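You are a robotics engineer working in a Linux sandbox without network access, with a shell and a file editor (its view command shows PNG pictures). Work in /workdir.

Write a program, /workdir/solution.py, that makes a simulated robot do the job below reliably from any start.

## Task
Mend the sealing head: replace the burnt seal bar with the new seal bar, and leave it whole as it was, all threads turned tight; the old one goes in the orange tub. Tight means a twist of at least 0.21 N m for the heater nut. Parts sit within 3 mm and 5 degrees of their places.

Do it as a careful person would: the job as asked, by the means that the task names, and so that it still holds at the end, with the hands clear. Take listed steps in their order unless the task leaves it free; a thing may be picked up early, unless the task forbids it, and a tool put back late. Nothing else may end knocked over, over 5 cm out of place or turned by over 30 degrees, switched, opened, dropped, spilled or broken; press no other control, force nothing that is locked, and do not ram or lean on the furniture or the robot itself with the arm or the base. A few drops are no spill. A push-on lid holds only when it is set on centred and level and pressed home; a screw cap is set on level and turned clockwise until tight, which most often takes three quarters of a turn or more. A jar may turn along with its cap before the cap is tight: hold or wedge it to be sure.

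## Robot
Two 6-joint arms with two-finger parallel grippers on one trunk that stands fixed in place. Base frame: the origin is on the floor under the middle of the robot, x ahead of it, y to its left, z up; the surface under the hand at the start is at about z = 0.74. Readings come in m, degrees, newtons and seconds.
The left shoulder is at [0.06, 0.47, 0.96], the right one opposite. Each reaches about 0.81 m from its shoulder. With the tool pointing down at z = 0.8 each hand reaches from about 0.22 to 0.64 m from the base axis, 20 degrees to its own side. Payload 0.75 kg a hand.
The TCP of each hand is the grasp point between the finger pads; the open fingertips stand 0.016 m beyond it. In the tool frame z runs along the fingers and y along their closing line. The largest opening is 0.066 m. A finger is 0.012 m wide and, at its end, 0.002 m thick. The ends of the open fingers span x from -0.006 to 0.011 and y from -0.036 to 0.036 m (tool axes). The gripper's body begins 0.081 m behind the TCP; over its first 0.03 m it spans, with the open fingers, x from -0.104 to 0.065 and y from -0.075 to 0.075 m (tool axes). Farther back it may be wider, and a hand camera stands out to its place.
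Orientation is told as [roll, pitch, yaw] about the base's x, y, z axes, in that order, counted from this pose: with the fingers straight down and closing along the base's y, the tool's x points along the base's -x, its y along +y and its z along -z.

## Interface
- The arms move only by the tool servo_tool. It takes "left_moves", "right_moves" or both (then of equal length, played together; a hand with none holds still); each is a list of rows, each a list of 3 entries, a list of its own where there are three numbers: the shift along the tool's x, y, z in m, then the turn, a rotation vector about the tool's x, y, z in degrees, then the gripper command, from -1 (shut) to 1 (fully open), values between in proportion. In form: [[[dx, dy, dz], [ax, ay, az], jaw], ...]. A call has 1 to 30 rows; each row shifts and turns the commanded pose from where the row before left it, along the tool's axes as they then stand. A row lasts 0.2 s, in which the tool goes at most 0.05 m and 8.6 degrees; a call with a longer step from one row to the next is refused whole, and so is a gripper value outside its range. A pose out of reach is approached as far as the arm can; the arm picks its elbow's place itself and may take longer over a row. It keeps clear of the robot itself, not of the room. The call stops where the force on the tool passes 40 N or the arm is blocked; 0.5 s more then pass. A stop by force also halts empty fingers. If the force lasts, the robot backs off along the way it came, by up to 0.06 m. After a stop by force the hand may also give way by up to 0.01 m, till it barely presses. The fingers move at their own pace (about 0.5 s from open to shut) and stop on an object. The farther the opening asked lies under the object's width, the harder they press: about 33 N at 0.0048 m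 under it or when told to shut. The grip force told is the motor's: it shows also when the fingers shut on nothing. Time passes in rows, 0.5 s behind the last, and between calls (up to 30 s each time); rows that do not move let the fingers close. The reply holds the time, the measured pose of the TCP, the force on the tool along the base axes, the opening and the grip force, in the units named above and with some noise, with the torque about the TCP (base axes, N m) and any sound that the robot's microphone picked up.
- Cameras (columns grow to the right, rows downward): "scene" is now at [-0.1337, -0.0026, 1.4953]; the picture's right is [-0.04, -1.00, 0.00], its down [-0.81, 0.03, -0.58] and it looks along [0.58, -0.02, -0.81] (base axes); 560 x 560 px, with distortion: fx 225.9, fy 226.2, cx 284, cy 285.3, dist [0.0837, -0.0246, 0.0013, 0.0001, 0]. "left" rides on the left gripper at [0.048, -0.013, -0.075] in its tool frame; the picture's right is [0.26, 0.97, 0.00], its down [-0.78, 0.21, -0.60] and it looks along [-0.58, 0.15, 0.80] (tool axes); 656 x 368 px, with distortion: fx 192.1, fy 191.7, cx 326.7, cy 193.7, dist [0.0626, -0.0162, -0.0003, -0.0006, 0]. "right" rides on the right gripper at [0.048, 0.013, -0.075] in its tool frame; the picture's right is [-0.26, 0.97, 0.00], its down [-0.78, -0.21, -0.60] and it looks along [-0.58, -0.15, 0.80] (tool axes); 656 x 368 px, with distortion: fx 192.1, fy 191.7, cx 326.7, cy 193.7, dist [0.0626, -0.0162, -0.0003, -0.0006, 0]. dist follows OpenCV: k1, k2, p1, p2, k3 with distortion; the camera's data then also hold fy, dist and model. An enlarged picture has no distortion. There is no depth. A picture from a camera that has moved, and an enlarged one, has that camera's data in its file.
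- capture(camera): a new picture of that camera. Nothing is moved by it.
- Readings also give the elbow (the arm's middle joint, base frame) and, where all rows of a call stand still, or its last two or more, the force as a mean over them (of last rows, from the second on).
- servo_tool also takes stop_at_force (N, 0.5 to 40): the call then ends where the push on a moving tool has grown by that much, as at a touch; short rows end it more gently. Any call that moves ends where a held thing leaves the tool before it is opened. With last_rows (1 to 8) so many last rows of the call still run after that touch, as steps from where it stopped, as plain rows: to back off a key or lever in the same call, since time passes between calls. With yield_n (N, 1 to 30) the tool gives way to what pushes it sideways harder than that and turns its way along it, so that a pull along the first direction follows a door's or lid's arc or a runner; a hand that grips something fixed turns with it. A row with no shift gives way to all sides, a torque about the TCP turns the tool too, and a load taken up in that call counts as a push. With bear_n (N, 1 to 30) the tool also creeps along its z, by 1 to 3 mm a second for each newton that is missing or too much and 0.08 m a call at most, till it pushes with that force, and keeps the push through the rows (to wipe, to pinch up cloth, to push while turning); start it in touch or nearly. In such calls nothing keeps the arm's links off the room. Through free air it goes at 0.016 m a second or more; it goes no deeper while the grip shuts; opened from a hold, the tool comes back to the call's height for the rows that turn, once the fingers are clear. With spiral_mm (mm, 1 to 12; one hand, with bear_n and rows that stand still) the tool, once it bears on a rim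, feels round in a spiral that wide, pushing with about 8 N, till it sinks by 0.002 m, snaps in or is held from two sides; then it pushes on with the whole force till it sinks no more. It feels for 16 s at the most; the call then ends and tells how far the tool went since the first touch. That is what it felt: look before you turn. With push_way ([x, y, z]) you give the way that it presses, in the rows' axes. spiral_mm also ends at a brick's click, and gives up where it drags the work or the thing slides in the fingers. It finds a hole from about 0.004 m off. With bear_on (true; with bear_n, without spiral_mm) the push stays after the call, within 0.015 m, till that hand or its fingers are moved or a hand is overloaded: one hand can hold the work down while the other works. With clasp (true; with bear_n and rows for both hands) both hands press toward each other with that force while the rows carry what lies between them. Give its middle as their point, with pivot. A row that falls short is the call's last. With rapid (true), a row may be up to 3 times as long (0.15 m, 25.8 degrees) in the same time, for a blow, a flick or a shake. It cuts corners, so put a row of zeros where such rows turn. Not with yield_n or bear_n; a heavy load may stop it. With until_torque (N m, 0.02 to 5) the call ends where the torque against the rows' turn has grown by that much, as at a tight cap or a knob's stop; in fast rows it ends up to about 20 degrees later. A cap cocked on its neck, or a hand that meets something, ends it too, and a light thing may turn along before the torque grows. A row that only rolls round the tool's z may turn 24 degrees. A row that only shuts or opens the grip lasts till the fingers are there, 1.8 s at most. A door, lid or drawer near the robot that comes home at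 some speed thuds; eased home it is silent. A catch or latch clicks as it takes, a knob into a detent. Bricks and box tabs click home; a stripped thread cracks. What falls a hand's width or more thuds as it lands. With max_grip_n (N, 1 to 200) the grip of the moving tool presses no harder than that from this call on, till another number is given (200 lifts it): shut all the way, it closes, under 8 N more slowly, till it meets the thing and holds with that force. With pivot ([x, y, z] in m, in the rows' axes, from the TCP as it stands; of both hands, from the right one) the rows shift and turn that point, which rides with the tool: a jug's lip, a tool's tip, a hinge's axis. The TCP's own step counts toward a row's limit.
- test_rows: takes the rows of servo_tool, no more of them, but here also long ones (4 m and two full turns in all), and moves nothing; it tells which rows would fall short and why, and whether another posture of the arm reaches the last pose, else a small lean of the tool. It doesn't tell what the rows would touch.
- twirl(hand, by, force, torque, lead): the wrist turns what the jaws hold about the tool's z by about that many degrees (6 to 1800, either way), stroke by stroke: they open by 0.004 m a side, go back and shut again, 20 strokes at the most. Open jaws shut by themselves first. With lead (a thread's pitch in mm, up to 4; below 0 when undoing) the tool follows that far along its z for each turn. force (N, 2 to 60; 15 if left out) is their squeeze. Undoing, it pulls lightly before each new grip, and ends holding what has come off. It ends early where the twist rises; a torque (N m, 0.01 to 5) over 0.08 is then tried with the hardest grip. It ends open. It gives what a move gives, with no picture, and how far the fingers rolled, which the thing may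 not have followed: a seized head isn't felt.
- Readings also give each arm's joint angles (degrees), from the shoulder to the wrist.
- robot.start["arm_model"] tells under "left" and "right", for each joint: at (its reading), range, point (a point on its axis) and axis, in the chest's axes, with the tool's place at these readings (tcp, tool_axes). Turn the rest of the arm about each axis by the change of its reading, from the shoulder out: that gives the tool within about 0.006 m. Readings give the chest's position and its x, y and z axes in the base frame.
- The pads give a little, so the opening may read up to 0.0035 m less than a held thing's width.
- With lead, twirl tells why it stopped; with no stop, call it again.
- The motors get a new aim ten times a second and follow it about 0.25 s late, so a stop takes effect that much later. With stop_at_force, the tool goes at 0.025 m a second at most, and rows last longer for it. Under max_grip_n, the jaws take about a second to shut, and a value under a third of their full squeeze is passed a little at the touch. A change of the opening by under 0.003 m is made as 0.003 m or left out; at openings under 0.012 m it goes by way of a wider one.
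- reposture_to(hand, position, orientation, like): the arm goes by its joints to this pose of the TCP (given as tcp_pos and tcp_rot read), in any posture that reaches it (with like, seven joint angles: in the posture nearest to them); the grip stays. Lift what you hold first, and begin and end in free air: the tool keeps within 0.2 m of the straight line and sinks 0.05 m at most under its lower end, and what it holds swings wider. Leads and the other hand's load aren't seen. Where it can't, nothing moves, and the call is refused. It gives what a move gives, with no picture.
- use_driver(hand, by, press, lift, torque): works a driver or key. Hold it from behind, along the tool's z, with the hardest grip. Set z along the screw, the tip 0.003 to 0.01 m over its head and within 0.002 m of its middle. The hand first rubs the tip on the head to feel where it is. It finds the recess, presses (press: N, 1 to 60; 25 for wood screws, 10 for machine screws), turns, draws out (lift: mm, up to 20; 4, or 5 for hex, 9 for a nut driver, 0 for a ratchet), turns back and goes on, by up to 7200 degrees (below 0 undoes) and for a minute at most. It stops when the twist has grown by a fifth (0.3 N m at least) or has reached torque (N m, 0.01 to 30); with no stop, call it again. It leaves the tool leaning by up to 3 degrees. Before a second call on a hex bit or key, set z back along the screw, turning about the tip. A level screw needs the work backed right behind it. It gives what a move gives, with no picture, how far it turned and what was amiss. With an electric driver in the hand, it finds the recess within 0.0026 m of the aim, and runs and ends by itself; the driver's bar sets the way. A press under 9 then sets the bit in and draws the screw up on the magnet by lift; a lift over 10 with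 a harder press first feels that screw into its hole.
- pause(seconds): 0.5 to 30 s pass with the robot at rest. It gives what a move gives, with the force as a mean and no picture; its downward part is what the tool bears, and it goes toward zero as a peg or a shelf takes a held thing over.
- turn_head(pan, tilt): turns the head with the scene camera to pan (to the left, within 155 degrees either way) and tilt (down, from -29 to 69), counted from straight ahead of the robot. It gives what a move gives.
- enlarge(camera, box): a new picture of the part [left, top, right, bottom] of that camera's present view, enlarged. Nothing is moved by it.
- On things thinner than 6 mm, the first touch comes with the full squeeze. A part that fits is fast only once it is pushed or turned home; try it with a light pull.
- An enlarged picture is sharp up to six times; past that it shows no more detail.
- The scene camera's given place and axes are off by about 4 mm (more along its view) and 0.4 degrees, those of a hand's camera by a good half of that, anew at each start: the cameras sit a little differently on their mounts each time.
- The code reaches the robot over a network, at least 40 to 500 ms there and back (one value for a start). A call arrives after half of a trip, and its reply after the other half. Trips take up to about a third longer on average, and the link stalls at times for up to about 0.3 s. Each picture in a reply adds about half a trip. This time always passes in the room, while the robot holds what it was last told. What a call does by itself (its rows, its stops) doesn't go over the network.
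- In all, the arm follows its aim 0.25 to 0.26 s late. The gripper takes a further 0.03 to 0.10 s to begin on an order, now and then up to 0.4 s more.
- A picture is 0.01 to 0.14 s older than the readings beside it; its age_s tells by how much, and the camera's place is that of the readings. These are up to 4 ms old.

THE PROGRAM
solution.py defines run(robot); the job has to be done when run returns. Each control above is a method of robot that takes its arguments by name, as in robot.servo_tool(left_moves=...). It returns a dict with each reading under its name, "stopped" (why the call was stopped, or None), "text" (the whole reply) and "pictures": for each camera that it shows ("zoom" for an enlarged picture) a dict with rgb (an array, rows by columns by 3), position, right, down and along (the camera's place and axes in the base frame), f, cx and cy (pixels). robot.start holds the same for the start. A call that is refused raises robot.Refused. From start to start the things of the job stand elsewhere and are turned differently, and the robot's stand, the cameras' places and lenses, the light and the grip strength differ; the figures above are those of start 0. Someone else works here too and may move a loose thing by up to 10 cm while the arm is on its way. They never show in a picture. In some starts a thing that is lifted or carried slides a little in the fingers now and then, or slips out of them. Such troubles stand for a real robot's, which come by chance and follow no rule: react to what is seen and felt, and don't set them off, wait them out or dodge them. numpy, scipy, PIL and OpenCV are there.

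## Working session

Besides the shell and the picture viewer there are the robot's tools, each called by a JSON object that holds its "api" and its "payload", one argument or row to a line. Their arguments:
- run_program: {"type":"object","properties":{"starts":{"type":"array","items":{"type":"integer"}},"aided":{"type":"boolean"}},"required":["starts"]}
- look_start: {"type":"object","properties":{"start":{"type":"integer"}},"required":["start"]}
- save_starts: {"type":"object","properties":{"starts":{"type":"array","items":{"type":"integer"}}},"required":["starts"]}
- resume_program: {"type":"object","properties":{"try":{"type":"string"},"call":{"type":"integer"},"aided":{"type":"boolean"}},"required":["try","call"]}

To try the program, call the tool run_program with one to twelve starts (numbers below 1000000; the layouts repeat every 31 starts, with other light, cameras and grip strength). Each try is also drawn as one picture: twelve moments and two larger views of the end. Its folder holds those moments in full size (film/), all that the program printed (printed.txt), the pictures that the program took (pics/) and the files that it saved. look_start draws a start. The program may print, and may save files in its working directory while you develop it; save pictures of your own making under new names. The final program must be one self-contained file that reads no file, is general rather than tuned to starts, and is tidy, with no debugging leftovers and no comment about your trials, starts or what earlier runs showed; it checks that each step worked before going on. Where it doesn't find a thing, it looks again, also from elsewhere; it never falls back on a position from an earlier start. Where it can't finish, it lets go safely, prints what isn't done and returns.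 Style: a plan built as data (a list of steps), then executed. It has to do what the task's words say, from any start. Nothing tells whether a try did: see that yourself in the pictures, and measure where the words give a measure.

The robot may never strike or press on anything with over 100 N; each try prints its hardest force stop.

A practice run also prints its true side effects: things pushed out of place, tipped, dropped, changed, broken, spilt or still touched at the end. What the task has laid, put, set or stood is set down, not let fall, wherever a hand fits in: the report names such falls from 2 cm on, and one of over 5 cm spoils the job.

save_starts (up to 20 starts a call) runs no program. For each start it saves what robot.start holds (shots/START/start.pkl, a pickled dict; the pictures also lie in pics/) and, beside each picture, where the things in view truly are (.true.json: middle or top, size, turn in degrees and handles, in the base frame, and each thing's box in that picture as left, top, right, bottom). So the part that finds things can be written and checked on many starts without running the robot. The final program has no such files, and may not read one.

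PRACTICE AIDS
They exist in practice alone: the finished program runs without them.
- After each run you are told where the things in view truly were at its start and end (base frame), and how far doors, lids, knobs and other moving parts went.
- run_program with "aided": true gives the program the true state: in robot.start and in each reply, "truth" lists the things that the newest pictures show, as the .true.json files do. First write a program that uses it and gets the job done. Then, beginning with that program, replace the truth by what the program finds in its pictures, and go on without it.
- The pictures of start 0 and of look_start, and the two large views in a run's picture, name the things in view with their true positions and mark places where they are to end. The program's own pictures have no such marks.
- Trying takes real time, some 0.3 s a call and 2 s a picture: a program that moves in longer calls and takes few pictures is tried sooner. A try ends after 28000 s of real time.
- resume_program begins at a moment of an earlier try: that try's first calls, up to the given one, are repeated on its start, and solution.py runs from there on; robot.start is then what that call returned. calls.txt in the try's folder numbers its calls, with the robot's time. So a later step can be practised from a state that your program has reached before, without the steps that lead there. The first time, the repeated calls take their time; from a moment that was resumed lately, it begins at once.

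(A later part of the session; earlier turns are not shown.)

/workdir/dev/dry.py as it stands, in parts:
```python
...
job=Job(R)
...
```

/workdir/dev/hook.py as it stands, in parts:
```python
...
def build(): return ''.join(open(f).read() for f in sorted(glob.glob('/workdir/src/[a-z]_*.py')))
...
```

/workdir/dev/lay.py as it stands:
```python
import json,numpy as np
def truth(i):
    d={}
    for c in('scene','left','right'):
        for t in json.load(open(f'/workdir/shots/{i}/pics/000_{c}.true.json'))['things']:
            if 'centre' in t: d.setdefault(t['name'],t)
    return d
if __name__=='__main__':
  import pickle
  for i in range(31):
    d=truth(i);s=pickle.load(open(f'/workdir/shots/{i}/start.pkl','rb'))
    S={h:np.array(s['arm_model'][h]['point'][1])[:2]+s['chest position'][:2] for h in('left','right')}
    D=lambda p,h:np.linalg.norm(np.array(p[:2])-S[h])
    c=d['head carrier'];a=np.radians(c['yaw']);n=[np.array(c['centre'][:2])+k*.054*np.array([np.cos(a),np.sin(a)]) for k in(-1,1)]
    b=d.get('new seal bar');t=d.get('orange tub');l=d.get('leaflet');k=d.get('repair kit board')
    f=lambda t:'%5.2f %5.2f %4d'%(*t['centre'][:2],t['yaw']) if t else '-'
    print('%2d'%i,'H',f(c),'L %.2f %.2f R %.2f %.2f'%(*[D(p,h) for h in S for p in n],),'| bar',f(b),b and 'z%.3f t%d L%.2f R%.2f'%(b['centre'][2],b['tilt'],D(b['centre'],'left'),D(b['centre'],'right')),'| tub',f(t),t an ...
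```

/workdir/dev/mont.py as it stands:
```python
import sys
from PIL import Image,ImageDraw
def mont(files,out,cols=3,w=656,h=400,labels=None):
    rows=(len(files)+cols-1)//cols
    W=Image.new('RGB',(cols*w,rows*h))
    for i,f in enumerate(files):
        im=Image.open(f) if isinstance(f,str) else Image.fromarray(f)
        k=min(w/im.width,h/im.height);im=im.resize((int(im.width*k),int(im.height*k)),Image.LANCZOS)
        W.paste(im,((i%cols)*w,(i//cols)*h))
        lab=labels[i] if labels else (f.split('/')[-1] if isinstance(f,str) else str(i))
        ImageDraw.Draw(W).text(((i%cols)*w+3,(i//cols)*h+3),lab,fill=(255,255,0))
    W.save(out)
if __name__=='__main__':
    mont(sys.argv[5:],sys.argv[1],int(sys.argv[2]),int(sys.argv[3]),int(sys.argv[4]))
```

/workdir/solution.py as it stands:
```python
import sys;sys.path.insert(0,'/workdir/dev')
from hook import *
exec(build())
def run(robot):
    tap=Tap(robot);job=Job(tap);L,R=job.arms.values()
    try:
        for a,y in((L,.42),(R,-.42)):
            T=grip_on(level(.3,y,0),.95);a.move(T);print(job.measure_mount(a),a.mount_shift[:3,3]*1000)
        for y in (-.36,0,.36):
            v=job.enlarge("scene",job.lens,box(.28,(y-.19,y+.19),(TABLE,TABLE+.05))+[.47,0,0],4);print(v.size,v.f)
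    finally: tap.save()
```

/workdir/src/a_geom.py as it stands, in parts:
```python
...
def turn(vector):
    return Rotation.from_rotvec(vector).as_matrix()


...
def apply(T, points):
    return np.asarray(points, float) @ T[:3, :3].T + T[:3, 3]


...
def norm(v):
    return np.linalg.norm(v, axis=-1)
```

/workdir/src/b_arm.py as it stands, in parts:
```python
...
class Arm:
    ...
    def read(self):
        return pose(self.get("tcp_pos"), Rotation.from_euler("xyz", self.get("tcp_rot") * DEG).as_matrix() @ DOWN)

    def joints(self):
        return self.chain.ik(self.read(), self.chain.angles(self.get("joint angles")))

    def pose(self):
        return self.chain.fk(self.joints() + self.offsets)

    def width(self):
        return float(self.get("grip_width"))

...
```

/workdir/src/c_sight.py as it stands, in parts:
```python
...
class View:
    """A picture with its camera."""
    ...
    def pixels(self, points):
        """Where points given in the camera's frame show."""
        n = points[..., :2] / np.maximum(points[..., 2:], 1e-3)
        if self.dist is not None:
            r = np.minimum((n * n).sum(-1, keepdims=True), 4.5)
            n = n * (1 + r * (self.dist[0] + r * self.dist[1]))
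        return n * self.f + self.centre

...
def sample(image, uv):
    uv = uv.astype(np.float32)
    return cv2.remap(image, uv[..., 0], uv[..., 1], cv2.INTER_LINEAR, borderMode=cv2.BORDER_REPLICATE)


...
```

{"api": "run_program", "payload": {
  "starts": [1,2,3,4,5,6,7,8,9,10,11,12],
  "aided": true
}}

```text
start 1: the program ran to its end; ended at 7 s after 7 calls; force stops 0; side effects: none; picture: runs/017_start1/film.png
truly, at the start (base frame, m): head carrier middle [0.401, 0.031, 0.778], turned -50.0 degrees; new seal bar middle [0.34, 0.331, 0.754], turned 146.0 degrees; heater block middle [0.401, 0.031, 0.795], turned -50.0 degrees; heater nut middle [0.367, 0.072, 0.809], turned -50.0 degrees; heater nut middle [0.435, -0.011, 0.809], turned -50.0 degrees; burnt seal bar middle [0.401, 0.031, 0.772], turned -50.0 degrees; orange tub top [0.463, -0.211, 0.743], turned -94.0 degrees; orange tub middle [0.463, -0.211, 0.757], turned -94.0 degrees
truly, at the end (base frame, m): head carrier middle [0.401, 0.031, 0.778], turned -50.0 degrees; new seal bar middle [0.34, 0.331, 0.754], turned 146.0 degrees; heater block middle [0.401, 0.031, 0.795], turned -50.0 degrees; heater nut middle [0.367, 0.072, 0.809], turned -50.0 degrees; heater nut middle [0.435, -0.011, 0.809], turned -50.0 degrees; burnt seal bar middle [0.401, 0.031, 0.772], turned -50.0 degrees; orange tub top [0.463, -0.211, 0.743], turned -94.0 degrees; repair kit board middle [0.493, 0.396, 0.744], turned -86.0 degrees; orange tub middle [0.463, -0.211, 0.757], turned -94.0 degrees
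0.821656050955414 [-2.53 -1.03 -0.15]
0.9415584415584416 [ 1.75 -0.26  0.62]
[560 560] [908.8 908.8]
[560 560] [971.6 971.6]
[560 560] [917.2 917.2]

start 2: the program ran to its end; ended at 7 s after 7 calls; force stops 0; side effects: none; picture: runs/017_start2/film.png
truly, at the start (base frame, m): head carrier middle [0.503, 0.131, 0.778], turned -20.0 degrees; new seal bar middle [0.428, 0.382, 0.758], turned 81.0 degrees; heater block middle [0.503, 0.131, 0.795], turned -20.0 degrees; heater nut middle [0.452, 0.149, 0.809], turned -20.0 degrees; heater nut middle [0.554, 0.112, 0.809], turned -20.0 degrees; orange tub top [0.45, -0.194, 0.743], turned -102.0 degrees; orange tub middle [0.45, -0.194, 0.757], turned -102.0 degrees; repair kit board middle [0.458, 0.424, 0.744], turned -100.0 degrees
truly, at the end (base frame, m): head carrier middle [0.503, 0.131, 0.778], turned -20.0 degrees; new seal bar middle [0.428, 0.382, 0.758], turned 81.0 degrees; heater block middle [0.503, 0.131, 0.795], turned -20.0 degrees; heater nut middle [0.452, 0.149, 0.809], turned -20.0 degrees; heater nut middle [0.554, 0.112, 0.809], turned -20.0 degrees; burnt seal bar middle [0.503, 0.131, 0.772], turned -20.0 degrees; orange tub top [0.45, -0.194, 0.743], turned -102.0 degrees; repair kit board middle [0.458, 0.424, 0.744], turned -100.0 degrees; orange tub middle [0.45, -0.194, 0.757], turned -102.0 degrees
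0.7806451612903226 [ 0.32  0.81 -0.15]
0.8286252082676017 [-1.37  3.6   2.38]
[560 560] [848.6 848.6]
[560 560] [926.9 926.9]
[560 560] [915.2 915.2]

start 3: the program ran to its end; ended at 6 s after 7 calls; force stops 0; side effects: none; picture: runs/017_start3/film.png
truly, at the start (base frame, m): head carrier middle [0.378, 0.089, 0.778], turned -38.0 degrees; new seal bar middle [0.396, 0.293, 0.758], turned -113.0 degrees; heater block middle [0.378, 0.089, 0.795], turned -38.0 degrees; heater nut middle [0.336, 0.122, 0.809], turned -38.0 degrees; heater nut middle [0.421, 0.056, 0.809], turned -38.0 degrees; burnt seal bar middle [0.378, 0.089, 0.772], turned -38.0 degrees; orange tub top [0.386, -0.213, 0.743], turned -94.0 degrees; orange tub middle [0.386, -0.213, 0.757], turned -94.0 degrees; repair kit board middle [0.373, 0.391, 0.744], turned -95.0 degrees; leaflet middle [0.7, 0.057, 0.873], turned -78.0 degrees; air filter middle [0.66, 0.46, 0.747], turned 96.0 degrees
truly, at the end (base frame, m): head carrier middle [0.378, 0.089, 0.778], turned -38.0 degrees; new seal bar middle [0.396, 0.293, 0.758], turned -113.0 degrees; heater block middle [0.378, 0.089, 0.795], turned -38.0 degrees; heater nut middle [0.336, 0.122, 0.809], turned -38.0 degrees; heater nut middle [0.421, 0.056, 0.809], turned -38.0 degrees; burnt seal bar middle [0.378, 0.089, 0.772], turned -38.0 degrees; orange tub top [0.386, -0.213, 0.743], turned -94.0 degrees; repair kit board middle [0.373, 0.391, 0.744], turned -95.0 degrees; orange tub middle [0.386, -0.213, 0.757], turned -94.0 degrees; air filter middle [0.66, 0.46, 0.747], turned 96.0 degrees
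0.8205128205128205 [-0.41  2.94 -1.9 ]
0.840474152030089 [-1.8   2.5   2.01]
[560 560] [850.7 850.7]
[560 560] [935.9 935.9]
[560 560] [911.9 911.9]

start 4: the program ran to its end; ended at 7 s after 7 calls; force stops 0; side effects: none; picture: runs/017_start4/film.png
truly, at the start (base frame, m): head carrier middle [0.375, 0.039, 0.778], turned -114.0 degrees; new seal bar middle [0.289, 0.31, 0.758], turned 39.0 degrees; heater block middle [0.375, 0.039, 0.795], turned -114.0 degrees; heater nut middle [0.396, 0.088, 0.809], turned -114.0 degrees; heater nut middle [0.353, -0.011, 0.809], turned -114.0 degrees; burnt seal bar middle [0.375, 0.039, 0.772], turned -114.0 degrees; orange tub top [0.395, -0.239, 0.743], turned -87.0 degrees; orange tub middle [0.395, -0.239, 0.757], turned -87.0 degrees; repair kit board middle [0.411, 0.384, 0.744], turned -87.0 degrees; leaflet middle [0.68, 0.047, 0.873], turned -95.0 degrees
truly, at the end (base frame, m): head carrier middle [0.375, 0.039, 0.778], turned -114.0 degrees; new seal bar middle [0.289, 0.31, 0.758], turned 39.0 degrees; heater block middle [0.375, 0.039, 0.795], turned -114.0 degrees; heater nut middle [0.396, 0.088, 0.809], turned -114.0 degrees; heater nut middle [0.353, -0.011, 0.809], turned -114.0 degrees; burnt seal bar middle [0.375, 0.039, 0.772], turned -114.0 degrees; orange tub top [0.395, -0.239, 0.743], turned -87.0 degrees; repair kit board middle [0.411, 0.384, 0.744], turned -87.0 degrees; orange tub middle [0.395, -0.239, 0.757], turned -87.0 degrees
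0.7105263157894737 [ 2.33 -2.33 -1.84]
0.8088285269916698 [ 1.22  0.47 -0.31]
[560 560] [960.5 960.5]
[560 560] [1033.2 1033.2]
[560 560] [954.6 954.6]

start 5: the program ran to its end; ended at 6 s after 7 calls; force stops 0; side effects: none; picture: runs/017_start5/film.png
truly, at the start (base frame, m): head carrier middle [0.333, -0.092, 0.778], turned -105.0 degrees; new seal bar middle [0.455, 0.198, 0.758], turned -35.0 degrees; heater block middle [0.333, -0.092, 0.795], turned -105.0 degrees; heater nut middle [0.347, -0.04, 0.809], turned -105.0 degrees; heater nut middle [0.319, -0.144, 0.809], turned -105.0 degrees; burnt seal bar middle [0.333, -0.092, 0.772], turned -105.0 degrees; orange tub top [0.341, -0.305, 0.743], turned -101.0 degrees; repair kit board middle [0.371, 0.329, 0.744], turned -86.0 degrees; orange tub middle [0.341, -0.305, 0.757], turned -101.0 degrees; leaflet middle [0.686, 0.056, 0.873], turned -90.0 degrees
truly, at the end (base frame, m): head carrier middle [0.333, -0.092, 0.778], turned -105.0 degrees; new seal bar middle [0.455, 0.198, 0.758], turned -35.0 degrees; heater block middle [0.333, -0.092, 0.795], turned -105.0 degrees; heater nut middle [0.347, -0.04, 0.809], turned -105.0 degrees; heater nut middle [0.319, -0.144, 0.809], turned -105.0 degrees; burnt seal bar middle [0.333, -0.092, 0.772], turned -105.0 degrees; orange tub top [0.341, -0.305, 0.743], turned -101.0 degrees; orange tub middle [0.341, -0.305, 0.757], turned -101.0 degrees; repair kit board middle [0.371, 0.329, 0.744], turned -86.0 degrees; air filter middle [0.66, 0.41, 0.747], turned 96.0 degrees
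0.8246753246753247 [-0.18 -3.56  0.77]
0.8354430379746836 [-3.9   1.63  0.88]
[560 560] [889.6 889.6]
[560 560] [885.3 885.3]
[560 560] [790.5 790.5]

start 6: the program ran to its end; ended at 8 s after 7 calls; force stops 0; side effects: none; picture: runs/017_start6/film.png
truly, at the start (base frame, m): head carrier middle [0.446, -0.087, 0.778], turned -100.0 degrees; new seal bar middle [0.31, 0.138, 0.756], turned -101.0 degrees; heater block middle [0.446, -0.087, 0.795], turned -100.0 degrees; heater nut middle [0.456, -0.034, 0.809], turned -100.0 degrees; heater nut middle [0.437, -0.14, 0.809], turned -100.0 degrees; burnt seal bar middle [0.446, -0.087, 0.772], turned -100.0 degrees; orange tub top [0.41, -0.324, 0.743], turned -66.0 degrees; orange tub middle [0.41, -0.324, 0.757], turned -66.0 degrees; repair kit board middle [0.396, 0.29, 0.744], turned -90.0 degrees; leaflet middle [0.722, 0.001, 0.873], turned -98.0 degrees
truly, at the end (base frame, m): head carrier middle [0.446, -0.087, 0.778], turned -100.0 degrees; new seal bar middle [0.31, 0.138, 0.756], turned -101.0 degrees; heater block middle [0.446, -0.087, 0.795], turned -100.0 degrees; heater nut middle [0.456, -0.034, 0.809], turned -100.0 degrees; heater nut middle [0.437, -0.14, 0.809], turned -100.0 degrees; burnt seal bar middle [0.446, -0.087, 0.772], turned -100.0 degrees; orange tub top [0.41, -0.324, 0.743], turned -66.0 degrees; orange tub middle [0.41, -0.324, 0.757], turned -66.0 degrees; repair kit board middle [0.396, 0.29, 0.744], turned -90.0 degrees
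0.7628205128205128 [-0.69 -0.46 -0.41]
0.9182389937106918 [-3.32 -2.63  0.25]
[560 560] [926.1 926.1]
[560 560] [940.5 940.5]
[560 560] [904.4 904.4]

start 7: the program ran to its end; ended at 7 s after 7 calls; force stops 0; side effects: none; picture: runs/017_start7/film.png
truly, at the start (base frame, m): head carrier middle [0.389, -0.019, 0.778], turned -82.0 degrees; new seal bar middle [0.473, 0.206, 0.758], turned 62.0 degrees; heater block middle [0.389, -0.019, 0.795], turned -82.0 degrees; heater nut middle [0.381, 0.035, 0.809], turned -82.0 degrees; heater nut middle [0.396, -0.072, 0.809], turned -82.0 degrees; burnt seal bar middle [0.389, -0.019, 0.772], turned -82.0 degrees; orange tub top [0.447, -0.343, 0.743], turned -96.0 degrees; orange tub middle [0.447, -0.343, 0.757], turned -96.0 degrees; repair kit board middle [0.487, 0.299, 0.744], turned -86.0 degrees
truly, at the end (base frame, m): head carrier middle [0.389, -0.019, 0.778], turned -82.0 degrees; new seal bar middle [0.473, 0.206, 0.758], turned 62.0 degrees; heater block middle [0.389, -0.019, 0.795], turned -82.0 degrees; heater nut middle [0.381, 0.035, 0.809], turned -82.0 degrees; heater nut middle [0.396, -0.072, 0.809], turned -82.0 degrees; burnt seal bar middle [0.389, -0.019, 0.772], turned -82.0 degrees; orange tub top [0.447, -0.343, 0.743], turned -96.0 degrees; orange tub middle [0.447, -0.343, 0.757], turned -96.0 degrees; repair kit board middle [0.487, 0.299, 0.744], turned -86.0 degrees
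0.8607594936708861 [-0.6   1.27  2.47]
0.8757763975155279 [-4.07 -1.9   2.29]
[560 560] [926.9 926.9]
[560 560] [985. 985.]
[560 560] [935.6 935.6]

start 8: the program ran to its end; ended at 6 s after 7 calls; force stops 0; side effects: none; picture: runs/017_start8/film.png
truly, at the start (base frame, m): head carrier middle [0.351, -0.045, 0.778], turned -70.0 degrees; new seal bar middle [0.362, 0.273, 0.758], turned -49.0 degrees; heater block middle [0.351, -0.045, 0.795], turned -70.0 degrees; heater nut middle [0.332, 0.005, 0.809], turned -70.0 degrees; heater nut middle [0.37, -0.096, 0.809], turned -70.0 degrees; burnt seal bar middle [0.351, -0.045, 0.772], turned -70.0 degrees; orange tub top [0.42, -0.304, 0.743], turned -55.0 degrees; orange tub middle [0.42, -0.304, 0.757], turned -55.0 degrees; repair kit board middle [0.426, 0.268, 0.744], turned -85.0 degrees; leaflet middle [0.722, -0.029, 0.873], turned -88.0 degrees
truly, at the end (base frame, m): head carrier middle [0.351, -0.045, 0.778], turned -70.0 degrees; new seal bar middle [0.362, 0.273, 0.758], turned -49.0 degrees; heater block middle [0.351, -0.045, 0.795], turned -70.0 degrees; heater nut middle [0.332, 0.005, 0.809], turned -70.0 degrees; heater nut middle [0.37, -0.096, 0.809], turned -70.0 degrees; burnt seal bar middle [0.351, -0.045, 0.772], turned -70.0 degrees; orange tub top [0.42, -0.304, 0.743], turned -55.0 degrees; orange tub middle [0.42, -0.304, 0.757], turned -55.0 degrees; repair kit board middle [0.426, 0.268, 0.744], turned -85.0 degrees
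0.6948051948051948 [-0.72 -1.49  1.7 ]
0.7025316455696202 [-4.29  2.31 -2.75]
[560 560] [915.3 915.3]
[560 560] [982.8 982.8]
[560 560] [904.7 904.7]

start 9: the program ran to its end; ended at 9 s after 7 calls; force stops 0; side effects: none; picture: runs/017_start9/film.png
truly, at the start (base frame, m): head carrier middle [0.411, -0.067, 0.778], turned -40.0 degrees; new seal bar middle [0.454, 0.125, 0.75], turned 24.0 degrees; heater block middle [0.411, -0.067, 0.795], turned -40.0 degrees; heater nut middle [0.37, -0.032, 0.809], turned -40.0 degrees; heater nut middle [0.452, -0.101, 0.809], turned -40.0 degrees; burnt seal bar middle [0.411, -0.067, 0.772], turned -40.0 degrees; orange tub top [0.347, -0.315, 0.743], turned -67.0 degrees; orange tub middle [0.347, -0.315, 0.757], turned -67.0 degrees; repair kit board middle [0.342, 0.311, 0.744], turned -88.0 degrees
truly, at the end (base frame, m): head carrier middle [0.411, -0.067, 0.778], turned -40.0 degrees; new seal bar middle [0.454, 0.125, 0.75], turned 24.0 degrees; heater block middle [0.411, -0.067, 0.795], turned -40.0 degrees; heater nut middle [0.37, -0.032, 0.809], turned -40.0 degrees; heater nut middle [0.452, -0.101, 0.809], turned -40.0 degrees; burnt seal bar middle [0.411, -0.067, 0.772], turned -40.0 degrees; orange tub top [0.347, -0.315, 0.743], turned -67.0 degrees; orange tub middle [0.347, -0.315, 0.757], turned -67.0 degrees; repair kit board middle [0.342, 0.311, 0.744], turned -88.0 degrees; air filter middle [0.66, 0.41, 0.747], turned 96.0 degrees
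0.6666666666666666 [-2.31 -2.27  5.07]
0.9423076923076923 [-2.17  1.55 -0.98]
[560 560] [914.2 914.2]
[560 560] [1021.4 1021.4]
[560 560] [913.7 913.7]

start 10: the program ran to its end; ended at 8 s after 7 calls; force stops 0; side effects: none; picture: runs/017_start10/film.png
truly, at the start (base frame, m): head carrier middle [0.483, 0.06, 0.778], turned -90.0 degrees; new seal bar middle [0.344, 0.374, 0.758], turned -130.0 degrees; heater block middle [0.483, 0.06, 0.795], turned -90.0 degrees; heater nut middle [0.483, 0.114, 0.809], turned -90.0 degrees; heater nut middle [0.483, 0.006, 0.809], turned -90.0 degrees; burnt seal bar middle [0.483, 0.06, 0.772], turned -90.0 degrees; orange tub top [0.483, -0.233, 0.743], turned -99.0 degrees; orange tub middle [0.483, -0.233, 0.757], turned -99.0 degrees; repair kit board middle [0.444, 0.384, 0.744], turned -95.0 degrees
truly, at the end (base frame, m): head carrier middle [0.483, 0.06, 0.778], turned -90.0 degrees; new seal bar middle [0.344, 0.374, 0.758], turned -130.0 degrees; heater block middle [0.483, 0.06, 0.795], turned -90.0 degrees; heater nut middle [0.483, 0.114, 0.809], turned -90.0 degrees; heater nut middle [0.483, 0.006, 0.809], turned -90.0 degrees; burnt seal bar middle [0.483, 0.06, 0.772], turned -90.0 degrees; orange tub top [0.483, -0.233, 0.743], turned -99.0 degrees; repair kit board middle [0.444, 0.384, 0.744], turned -95.0 degrees; orange tub middle [0.483, -0.233, 0.757], turned -99.0 degrees
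0.7388535031847133 [-2.2   0.85  0.86]
0.8866452249042092 [-2.58 -1.09  1.17]
[560 560] [777.1 777.1]
[560 560] [890. 890.]
[560 560] [858.9 858.9]

start 11: the program ran to its end; ended at 6 s after 7 calls; force stops 0; side effects: none; picture: runs/017_start11/film.png
truly, at the start (base frame, m): head carrier middle [0.516, 0.13, 0.778], turned -53.0 degrees; new seal bar middle [0.378, 0.197, 0.75], turned 60.0 degrees; heater block middle [0.516, 0.13, 0.795], turned -53.0 degrees; heater nut middle [0.483, 0.174, 0.809], turned -53.0 degrees; heater nut middle [0.548, 0.087, 0.809], turned -53.0 degrees; burnt seal bar middle [0.516, 0.13, 0.772], turned -53.0 degrees; orange tub top [0.454, -0.226, 0.743], turned -113.0 degrees; orange tub middle [0.454, -0.226, 0.757], turned -113.0 degrees; repair kit board middle [0.464, 0.391, 0.744], turned -93.0 degrees
truly, at the end (base frame, m): head carrier middle [0.516, 0.13, 0.778], turned -53.0 degrees; new seal bar middle [0.378, 0.197, 0.75], turned 60.0 degrees; heater block middle [0.516, 0.13, 0.795], turned -53.0 degrees; heater nut middle [0.483, 0.174, 0.809], turned -53.0 degrees; heater nut middle [0.548, 0.087, 0.809], turned -53.0 degrees; burnt seal bar middle [0.516, 0.13, 0.772], turned -53.0 degrees; orange tub top [0.454, -0.226, 0.743], turned -113.0 degrees; repair kit board middle [0.464, 0.391, 0.744], turned -93.0 degrees; orange tub middle [0.454, -0.226, 0.757], turned -113.0 degrees
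0.9032258064516129 [ 1.07 -1.69 -1.48]
0.7353308231840721 [-2.92  0.2   3.61]
[560 560] [935.7 935.7]
[560 560] [1031.8 1031.8]
[560 560] [934.2 934.2]

start 12: the program ran to its end; ended at 8 s after 7 calls; force stops 0; side effects: none; picture: runs/017_start12/film.png
truly, at the start (base frame, m): head carrier middle [0.465, 0.072, 0.778], turned -70.0 degrees; new seal bar middle [0.327, 0.228, 0.75], turned -39.0 degrees; heater block middle [0.465, 0.072, 0.795], turned -70.0 degrees; heater nut middle [0.447, 0.123, 0.809], turned -70.0 degrees; heater nut middle [0.484, 0.022, 0.809], turned -70.0 degrees; burnt seal bar middle [0.465, 0.072, 0.772], turned -70.0 degrees; orange tub top [0.473, -0.242, 0.743], turned -108.0 degrees; orange tub middle [0.473, -0.242, 0.757], turned -108.0 degrees; repair kit board middle [0.505, 0.334, 0.744], turned -90.0 degrees
truly, at the end (base frame, m): head carrier middle [0.465, 0.072, 0.778], turned -70.0 degrees; new seal bar middle [0.327, 0.228, 0.75], turned -39.0 degrees; heater block middle [0.465, 0.072, 0.795], turned -70.0 degrees; heater nut middle [0.447, 0.123, 0.809], turned -70.0 degrees; heater nut middle [0.484, 0.022, 0.809], turned -70.0 degrees; burnt seal bar middle [0.465, 0.072, 0.772], turned -70.0 degrees; orange tub top [0.473, -0.242, 0.743], turned -108.0 degrees; repair kit board middle [0.505, 0.334, 0.744], turned -90.0 degrees; orange tub middle [0.473, -0.242, 0.757], turned -108.0 degrees
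0.8782051282051282 [-0.04  2.09  0.2 ]
0.8108799541705227 [-1.47  0.94 -0.87]
[560 560] [916.8 916.8]
[560 560] [935.7 935.7]
[560 560] [888.1 888.1]
```

{"api": "run_program", "payload": {
  "starts": [17,25,27,28,29,30],
  "aided": true
}}

```text
start 17: the program ran to its end; ended at 8 s after 7 calls; force stops 0; side effects: none; picture: runs/018_start17/film.png
truly, at the start (base frame, m): head carrier middle [0.349, -0.087, 0.778], turned -57.0 degrees; new seal bar middle [0.541, 0.017, 0.75], turned 175.0 degrees; heater block middle [0.349, -0.087, 0.795], turned -57.0 degrees; heater nut middle [0.32, -0.042, 0.809], turned -57.0 degrees; heater nut middle [0.379, -0.132, 0.809], turned -57.0 degrees; burnt seal bar middle [0.349, -0.087, 0.772], turned -57.0 degrees; orange tub top [0.468, -0.319, 0.743], turned -111.0 degrees; orange tub middle [0.468, -0.319, 0.757], turned -111.0 degrees; repair kit board middle [0.413, 0.254, 0.744], turned -87.0 degrees; leaflet middle [0.742, -0.026, 0.873], turned -97.0 degrees
truly, at the end (base frame, m): head carrier middle [0.349, -0.087, 0.778], turned -57.0 degrees; new seal bar middle [0.541, 0.017, 0.75], turned 175.0 degrees; heater block middle [0.349, -0.087, 0.795], turned -57.0 degrees; heater nut middle [0.32, -0.042, 0.809], turned -57.0 degrees; heater nut middle [0.379, -0.132, 0.809], turned -57.0 degrees; burnt seal bar middle [0.349, -0.087, 0.772], turned -57.0 degrees; orange tub top [0.468, -0.319, 0.743], turned -111.0 degrees; orange tub middle [0.468, -0.319, 0.757], turned -111.0 degrees; repair kit board middle [0.413, 0.254, 0.744], turned -87.0 degrees
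0.7051282051282052 [0.34 1.08 1.7 ]
0.6089743589743589 [-2.67  1.15  1.18]
[560 560] [912.2 912.2]
[560 560] [924.6 924.6]
[560 560] [836.8 836.8]

start 25: the program ran to its end; ended at 6 s after 7 calls; force stops 0; side effects: none; picture: runs/018_start25/film.png
truly, at the start (base frame, m): head carrier middle [0.417, -0.08, 0.778], turned -77.0 degrees; new seal bar middle [0.356, 0.185, 0.757], turned -144.0 degrees; heater block middle [0.417, -0.08, 0.795], turned -77.0 degrees; heater nut middle [0.405, -0.027, 0.809], turned -77.0 degrees; heater nut middle [0.43, -0.132, 0.809], turned -77.0 degrees; burnt seal bar middle [0.417, -0.08, 0.772], turned -77.0 degrees; orange tub top [0.465, -0.277, 0.743], turned -80.0 degrees; orange tub middle [0.465, -0.277, 0.757], turned -80.0 degrees; repair kit board middle [0.496, 0.301, 0.744], turned -92.0 degrees
truly, at the end (base frame, m): head carrier middle [0.417, -0.08, 0.778], turned -77.0 degrees; new seal bar middle [0.356, 0.185, 0.757], turned -144.0 degrees; heater block middle [0.417, -0.08, 0.795], turned -77.0 degrees; heater nut middle [0.405, -0.027, 0.809], turned -77.0 degrees; heater nut middle [0.43, -0.132, 0.809], turned -77.0 degrees; burnt seal bar middle [0.417, -0.08, 0.772], turned -77.0 degrees; orange tub top [0.465, -0.277, 0.743], turned -80.0 degrees; orange tub middle [0.465, -0.277, 0.757], turned -80.0 degrees; repair kit board middle [0.496, 0.301, 0.744], turned -92.0 degrees
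0.6369426751592356 [-0.75  0.04  3.1 ]
0.8333333333333334 [ 0.21 -0.32 -2.96]
[560 560] [932.3 932.3]
[560 560] [980.2 980.2]
[560 560] [952.8 952.8]

start 27: the program ran to its end; ended at 8 s after 7 calls; force stops 0; side effects: none; picture: runs/018_start27/film.png
truly, at the start (base frame, m): head carrier middle [0.452, 0.064, 0.778], turned -71.0 degrees; new seal bar middle [0.622, 0.103, 0.75], turned -148.0 degrees; heater block middle [0.452, 0.064, 0.795], turned -71.0 degrees; heater nut middle [0.435, 0.116, 0.809], turned -71.0 degrees; heater nut middle [0.47, 0.013, 0.809], turned -71.0 degrees; burnt seal bar middle [0.452, 0.064, 0.772], turned -71.0 degrees; orange tub top [0.513, -0.223, 0.743], turned -106.0 degrees; orange tub middle [0.513, -0.223, 0.757], turned -106.0 degrees
truly, at the end (base frame, m): head carrier middle [0.452, 0.064, 0.778], turned -71.0 degrees; new seal bar middle [0.622, 0.103, 0.75], turned -148.0 degrees; heater block middle [0.452, 0.064, 0.795], turned -71.0 degrees; heater nut middle [0.435, 0.116, 0.809], turned -71.0 degrees; heater nut middle [0.47, 0.013, 0.809], turned -71.0 degrees; burnt seal bar middle [0.452, 0.064, 0.772], turned -71.0 degrees; orange tub top [0.513, -0.223, 0.743], turned -106.0 degrees; repair kit board middle [0.495, 0.4, 0.744], turned -90.0 degrees; orange tub middle [0.513, -0.223, 0.757], turned -106.0 degrees
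0.8709677419354839 [ 0.31 -1.8  -3.48]
0.8860759493670886 [-3.79  1.8  -0.59]
[560 560] [892. 892.]
[560 560] [918.6 918.6]
[560 560] [830.6 830.6]

start 28: the program ran to its end; ended at 8 s after 7 calls; force stops 0; side effects: none; picture: runs/018_start28/film.png
truly, at the start (base frame, m): head carrier middle [0.517, -0.125, 0.778], turned -128.0 degrees; new seal bar middle [0.56, 0.128, 0.75], turned 34.0 degrees; heater block middle [0.517, -0.125, 0.795], turned -128.0 degrees; heater nut middle [0.551, -0.083, 0.809], turned -128.0 degrees; heater nut middle [0.484, -0.167, 0.809], turned -128.0 degrees; burnt seal bar middle [0.517, -0.125, 0.772], turned -128.0 degrees; orange tub top [0.454, -0.329, 0.743], turned -90.0 degrees; orange tub middle [0.454, -0.329, 0.757], turned -90.0 degrees; repair kit board middle [0.465, 0.299, 0.744], turned -80.0 degrees; leaflet middle [0.742, -0.012, 0.873], turned -90.0 degrees
truly, at the end (base frame, m): head carrier middle [0.517, -0.125, 0.778], turned -128.0 degrees; new seal bar middle [0.56, 0.128, 0.75], turned 34.0 degrees; heater block middle [0.517, -0.125, 0.795], turned -128.0 degrees; heater nut middle [0.551, -0.083, 0.809], turned -128.0 degrees; heater nut middle [0.484, -0.167, 0.809], turned -128.0 degrees; burnt seal bar middle [0.517, -0.125, 0.772], turned -128.0 degrees; orange tub top [0.454, -0.329, 0.743], turned -90.0 degrees; orange tub middle [0.454, -0.329, 0.757], turned -90.0 degrees; repair kit board middle [0.465, 0.299, 0.744], turned -80.0 degrees
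0.7806451612903226 [-0.59 -1.73 -0.03]
0.7674963150614051 [-3.19  1.12 -0.55]
[560 560] [892.4 892.4]
[560 560] [928.7 928.7]
[560 560] [833.6 833.6]

start 29: the program ran to its end; ended at 7 s after 7 calls; force stops 0; side effects: none; picture: runs/018_start29/film.png
truly, at the start (base frame, m): head carrier middle [0.462, 0.077, 0.778], turned -156.0 degrees; new seal bar middle [0.612, 0.183, 0.756], turned 37.0 degrees; heater block middle [0.462, 0.077, 0.795], turned -156.0 degrees; heater nut middle [0.511, 0.099, 0.809], turned -156.0 degrees; heater nut middle [0.412, 0.055, 0.809], turned -156.0 degrees; burnt seal bar middle [0.462, 0.077, 0.772], turned -156.0 degrees; orange tub top [0.528, -0.284, 0.743], turned -91.0 degrees; orange tub middle [0.528, -0.284, 0.757], turned -91.0 degrees
truly, at the end (base frame, m): head carrier middle [0.462, 0.077, 0.778], turned -156.0 degrees; new seal bar middle [0.612, 0.183, 0.756], turned 37.0 degrees; heater block middle [0.462, 0.077, 0.795], turned -156.0 degrees; heater nut middle [0.511, 0.099, 0.809], turned -156.0 degrees; heater nut middle [0.412, 0.055, 0.809], turned -156.0 degrees; burnt seal bar middle [0.462, 0.077, 0.772], turned -156.0 degrees; orange tub top [0.528, -0.284, 0.743], turned -91.0 degrees; repair kit board middle [0.546, 0.346, 0.744], turned -99.0 degrees; orange tub middle [0.528, -0.284, 0.757], turned -91.0 degrees
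0.6923076923076923 [-1.69 -3.25  0.26]
0.6392405063291139 [-4.77  1.26  5.35]
[560 560] [878.7 878.7]
[560 560] [848.8 848.8]
[560 560] [725.2 725.2]

start 30: the program ran to its end; ended at 6 s after 7 calls; force stops 0; side effects: none; picture: runs/018_start30/film.png
truly, at the start (base frame, m): head carrier middle [0.403, -0.107, 0.778], turned -115.0 degrees; new seal bar middle [0.432, 0.086, 0.75], turned -101.0 degrees; heater block middle [0.403, -0.107, 0.795], turned -115.0 degrees; heater nut middle [0.426, -0.058, 0.809], turned -115.0 degrees; heater nut middle [0.381, -0.156, 0.809], turned -115.0 degrees; burnt seal bar middle [0.403, -0.107, 0.772], turned -115.0 degrees; orange tub top [0.377, -0.304, 0.743], turned -90.0 degrees; orange tub middle [0.377, -0.304, 0.757], turned -90.0 degrees; repair kit board middle [0.356, 0.295, 0.744], turned -92.0 degrees; leaflet middle [0.671, -0.036, 0.873], turned -73.0 degrees
truly, at the end (base frame, m): head carrier middle [0.403, -0.107, 0.778], turned -115.0 degrees; new seal bar middle [0.432, 0.086, 0.75], turned -101.0 degrees; heater block middle [0.403, -0.107, 0.795], turned -115.0 degrees; heater nut middle [0.426, -0.058, 0.809], turned -115.0 degrees; heater nut middle [0.381, -0.156, 0.809], turned -115.0 degrees; burnt seal bar middle [0.403, -0.107, 0.772], turned -115.0 degrees; orange tub top [0.377, -0.304, 0.743], turned -90.0 degrees; orange tub middle [0.377, -0.304, 0.757], turned -90.0 degrees; repair kit board middle [0.356, 0.295, 0.744], turned -92.0 degrees; air filter middle [0.66, 0.36, 0.747], turned 96.0 degrees
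0.8300653594771242 [ 1.54 -1.13 -1.34]
0.9166666666666666 [-2.02  1.75 -2.69]
[560 560] [890.1 890.1]
[560 560] [998.1 998.1]
[560 560] [874.1 874.1]
```

```bash
cd /workdir; cat > dev/sv.py <<'E'
import sys;sys.path.insert(0,'/workdir/dev')
from hook import *
from mont import mont
from lay import truth
exec(build())
def logs():
    for d in sorted(glob.glob('/workdir/runs/01[78]_start*'),key=lambda d:int(d.split('start')[1])):
        yield int(d.split('start')[1]),pickle.load(open(d+'/log.pkl','rb'))
if __name__=='__main__':
  ims=[];lab=[]
  for i,(s,L) in logs():
    V=[View(e[2]['pictures']['zoom']) for e in L[-3:]]
    res=.002;Y_,X_=np.meshgrid(np.arange(.55,-.55,-res),np.arange(.75,.18,-res));P=np.stack([X_,Y_,X_*0+.745],-1)
    im=np.zeros(P.shape,np.uint8)
    for v,y in zip(V,(-.36,0,.36)):
        m=np.abs(Y_-y)<.19;im[m]=sample(v.rgb,v.pixels(apply(inv(v.pose),P)))[m]
    ims.append(im);lab.append(str(i))
  mont(ims,'dev/a.png',3,600,310,lab)
E
python3 dev/sv.py
```

```text
(no output)
```

View /workdir/dev/a.png

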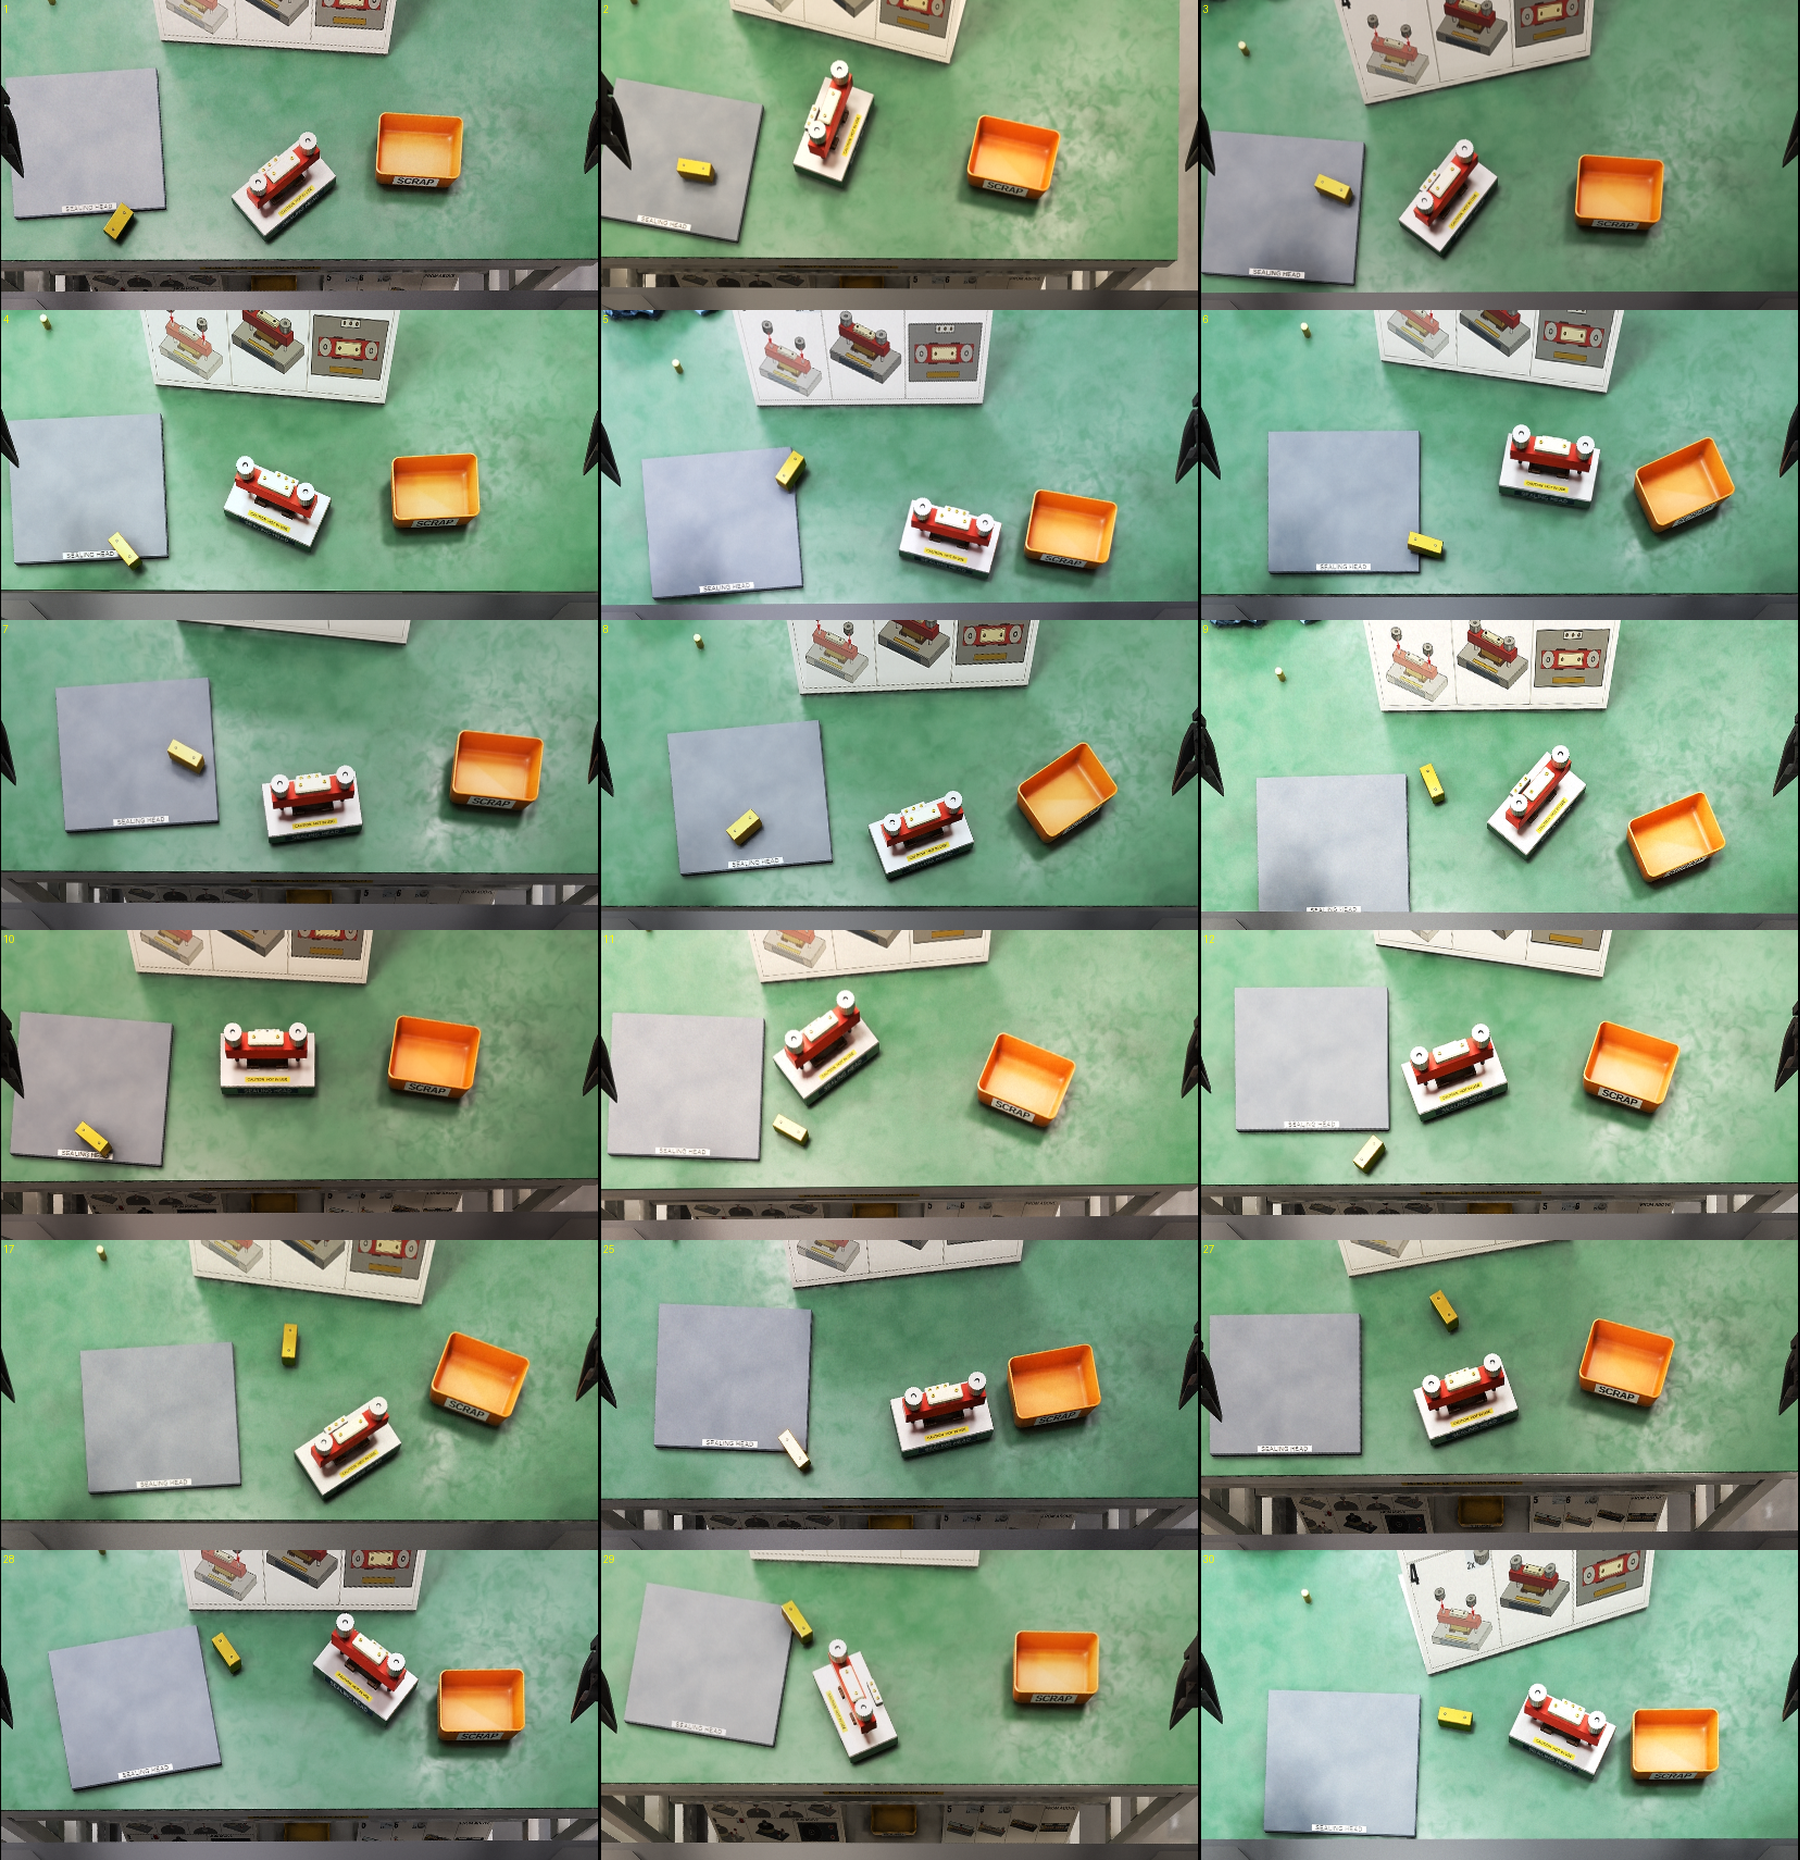

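```bash
cd /workdir; cat dev/dry.py; cat > dev/lg.py <<'E'
import sys;sys.path.insert(0,'/workdir/dev')
from hook import *
exec(build())
class R: pass
d=glob.glob(f'/workdir/runs/{sys.argv[1]}*')[0];st,L=pickle.load(open(d+'/log.pkl','rb'))
r=R();r.start=st;job=Job(r)
prev={h:a.joints() for h,a in job.arms.items()}
for i,(n,kw,rep) in enumerate(L):
    if isinstance(rep,str) or 'left_tcp_pos' not in rep: continue
    job.reading=rep
    for h,a in job.arms.items():
        if h+'_moves' in kw:
            for s,b,j in kw[h+'_moves']: a.command=a.command@pose(s,turn(np.array(b)*DEG))
            if rep['stopped']: a.command=a.read()
            q=a.joints();dq=(q-prev[h])/DEG;prev[h]=q
            if int(sys.argv[2])<=i+1<=int(sys.argv[3]) and np.abs(dq[:5]).max()>1.5:
                print(i+1,h[0],'r%.2f'%norm(a.read()[:2,3]-a.chain.shoulder[:2]),'w%.4f'%a.width(),'dq',dq[:5].round(0),'lag',a.lag()[:5]/DEG,'Fz',a.get('contact_force')[2])
E
python3 dev/lg.py 016 56 165
```

```text
"""offline: replay a log through solution.py up to the first live call"""
import sys;sys.path.insert(0,'/workdir/dev')
from hook import *
exec(build())
s=pickle.load(open('/workdir/shots/0/start.pkl','rb'))
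class R: start=s
job=Job(R)
for a in job.arms.values():
    print(a.joints()/DEG,gap(a.chain.fk(a.chain.angles(a.get('joint angles'))),a.read()),a.chain.posture(grip_on(level(.35,0,0),.82,.5))/DEG)
59 l r0.49 w0.0284 dq [-0. -2. -1. -0.  4.] lag [-0.05 -2.08  0.35  0.13 -0.62] Fz -4.6
61 l r0.50 w0.0284 dq [-15.   2.  -3.   1.  -1.] lag [-0.13  0.45  0.62  0.07 -0.93] Fz -0.4
62 l r0.50 w0.0284 dq [ -0.   9.   2.   0. -11.] lag [ 0.01  0.51  1.29 -0.09 -1.34] Fz 2.4
64 l r0.50 w0.0452 dq [ 0. -4.  0.  0.  3.] lag [ 0.19 -1.99  1.02 -0.24 -0.67] Fz -4.3
66 l r0.50 w0.0452 dq [ 0. -8. -7. -0. 15.] lag [ 0.15 -2.29  0.9  -0.19 -0.66] Fz -2.9
67 l r0.25 w0.0452 dq [-28. -51.  58.   0.  -8.] lag [ 0.02 -0.88  1.4  -0.57 -0.45] Fz -0.7
68 r r0.51 w0.0380 dq [-45.  53. -61.   1.   8.] lag [-0.22  0.95 -1.2   0.11  0.76] Fz -1.2
70 r r0.52 w0.0380 dq [-1.  5. -1.  2. -4.] lag [-0.11  0.69 -0.61 -0.13 -0.18] Fz 0.3
72 r r0.53 w0.0380 dq [ 0.  2.  1. -0. -4.] lag [-0.05  0.62  0.48  0.07 -0.23] Fz 2.2
105 r r0.52 w0.0281 dq [-0. -2. -2. -0.  4.] lag [-0.01 -1.91  0.08 -0.24 -0.52] Fz -5.6
107 r r0.40 w0.0281 dq [ 11. -23.  41.  -2. -20.] lag [ 0.33 -1.11  0.52  0.17 -0.42] Fz -2.0
108 r r0.40 w0.0281 dq [  0.  11.   3.   0. -14.] lag [ 0.46  1.47  0.19  0.05 -0.46] Fz 8.6
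110 r r0.40 w0.0452 dq [-0. -4. -0. -0.  4.] lag [ 0.45 -0.79 -0.78  0.09  0.35] Fz -4.1
112 r r0.39 w0.0452 dq [ -0. -12.  -5.  -0.  17.] lag [ 0.49 -0.5  -0.78  0.13  0.09] Fz -4.3
113 r r0.25 w0.0452 dq [ 35. -30.  24.  -1.   6.] lag [-0.12  0.75 -0.43  0.95 -0.3 ] Fz 1.2
114 r r0.57 w0.0502 dq [-48.  69. -88.   1.  19.] lag [-0.31  0.28  0.56  0.08 -0.42] Fz -2.2
116 r r0.58 w0.0502 dq [-0.  3.  2.  0. -6.] lag [-0.19  0.04  2.23  0.   -1.49] Fz 2.1
118 r r0.58 w0.0502 dq [-0.  2.  4.  0. -6.] lag [-0.12  0.49  1.45 -0.21 -1.13] Fz 1.9
121 r r0.57 w0.0294 dq [ 0. -1. -4. -0.  7.] lag [-0.21 -3.08  1.04 -0.03 -0.92] Fz -6.4
123 r r0.31 w0.0294 dq [ 28. -48.  82.  -1. -34.] lag [ 0.5  -0.19 -0.13  0.64 -0.57] Fz -4.1
124 r r0.32 w0.0294 dq [  0.  14.   2.  -0. -17.] lag [ 0.54  1.84 -0.99  0.96 -0.86] Fz 0.5
126 r r0.31 w0.0505 dq [ 0. -6. -1.  0.  8.] lag [ 0.36 -0.23 -0.81  1.19 -0.08] Fz -5.0
128 r r0.32 w0.0505 dq [  0. -12.  -5.   0.  16.] lag [ 0.36 -0.28 -0.88  0.88 -0.09] Fz -3.9
129 r r0.57 w0.0660 dq [-29.  49. -81.   1.  31.] lag [-0.22  0.66  0.04 -0.04 -0.58] Fz -1.2
133 r r0.57 w0.0660 dq [ 0.  1.  1. -0. -3.] lag [-0.04  0.54  0.84  0.05 -0.82] Fz 1.7
135 r r0.57 w0.0660 dq [ 0. -0.  2. -1. -2.] lag [ 0.14 -1.84  0.48 -0.32 -0.26] Fz -2.2
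137 r r0.57 w0.0360 dq [ 0.  1.  1. -1. -3.] lag [ 0.08  0.8   0.95 -0.09 -1.02] Fz 2.3
138 r r0.57 w0.0360 dq [ 0.  2.  2. -0. -4.] lag [ 0.01  0.99  0.52 -0.11 -0.64] Fz 1.8
140 r r0.57 w0.0234 dq [ 0. -3. -4. -0.  9.] lag [-0.   -2.82  0.41 -0.05 -0.62] Fz -6.9
142 r r0.50 w0.0234 dq [ 25. -18.  33.  -0. -15.] lag [-0.04 -1.75 -0.01  0.46 -0.34] Fz -3.8
143 r r0.50 w0.0234 dq [ -0.   8.   3.  -0. -11.] lag [-0.11  1.58 -0.24  0.74 -0.55] Fz 12.5
145 r r0.50 w0.0406 dq [ 0. -6. -1.  0.  7.] lag [ 0.09 -1.05 -1.07  0.68  0.23] Fz -4.9
147 r r0.50 w0.0406 dq [ 0. -5. -3.  0.  8.] lag [ 0.05 -0.81 -1.91  0.67  0.94] Fz -4.0
148 r r0.57 w0.0660 dq [-25.  20. -34.   1.  15.] lag [-0.14  0.72 -0.23 -0.04 -0.28] Fz -1.3
150 r r0.57 w0.0660 dq [ 0.  0.  2.  0. -2.] lag [ 0.04  0.24  0.26 -0.13 -0.31] Fz 0.9
152 r r0.57 w0.0660 dq [-0.  2.  1.  1. -2.] lag [-0.08  0.64  0.28 -0.29 -0.27] Fz 0.7
161 r r0.57 w0.0660 dq [-0.  0.  2.  0. -3.] lag [-0.18  0.64  0.51 -0.13 -0.39] Fz 2.4
```

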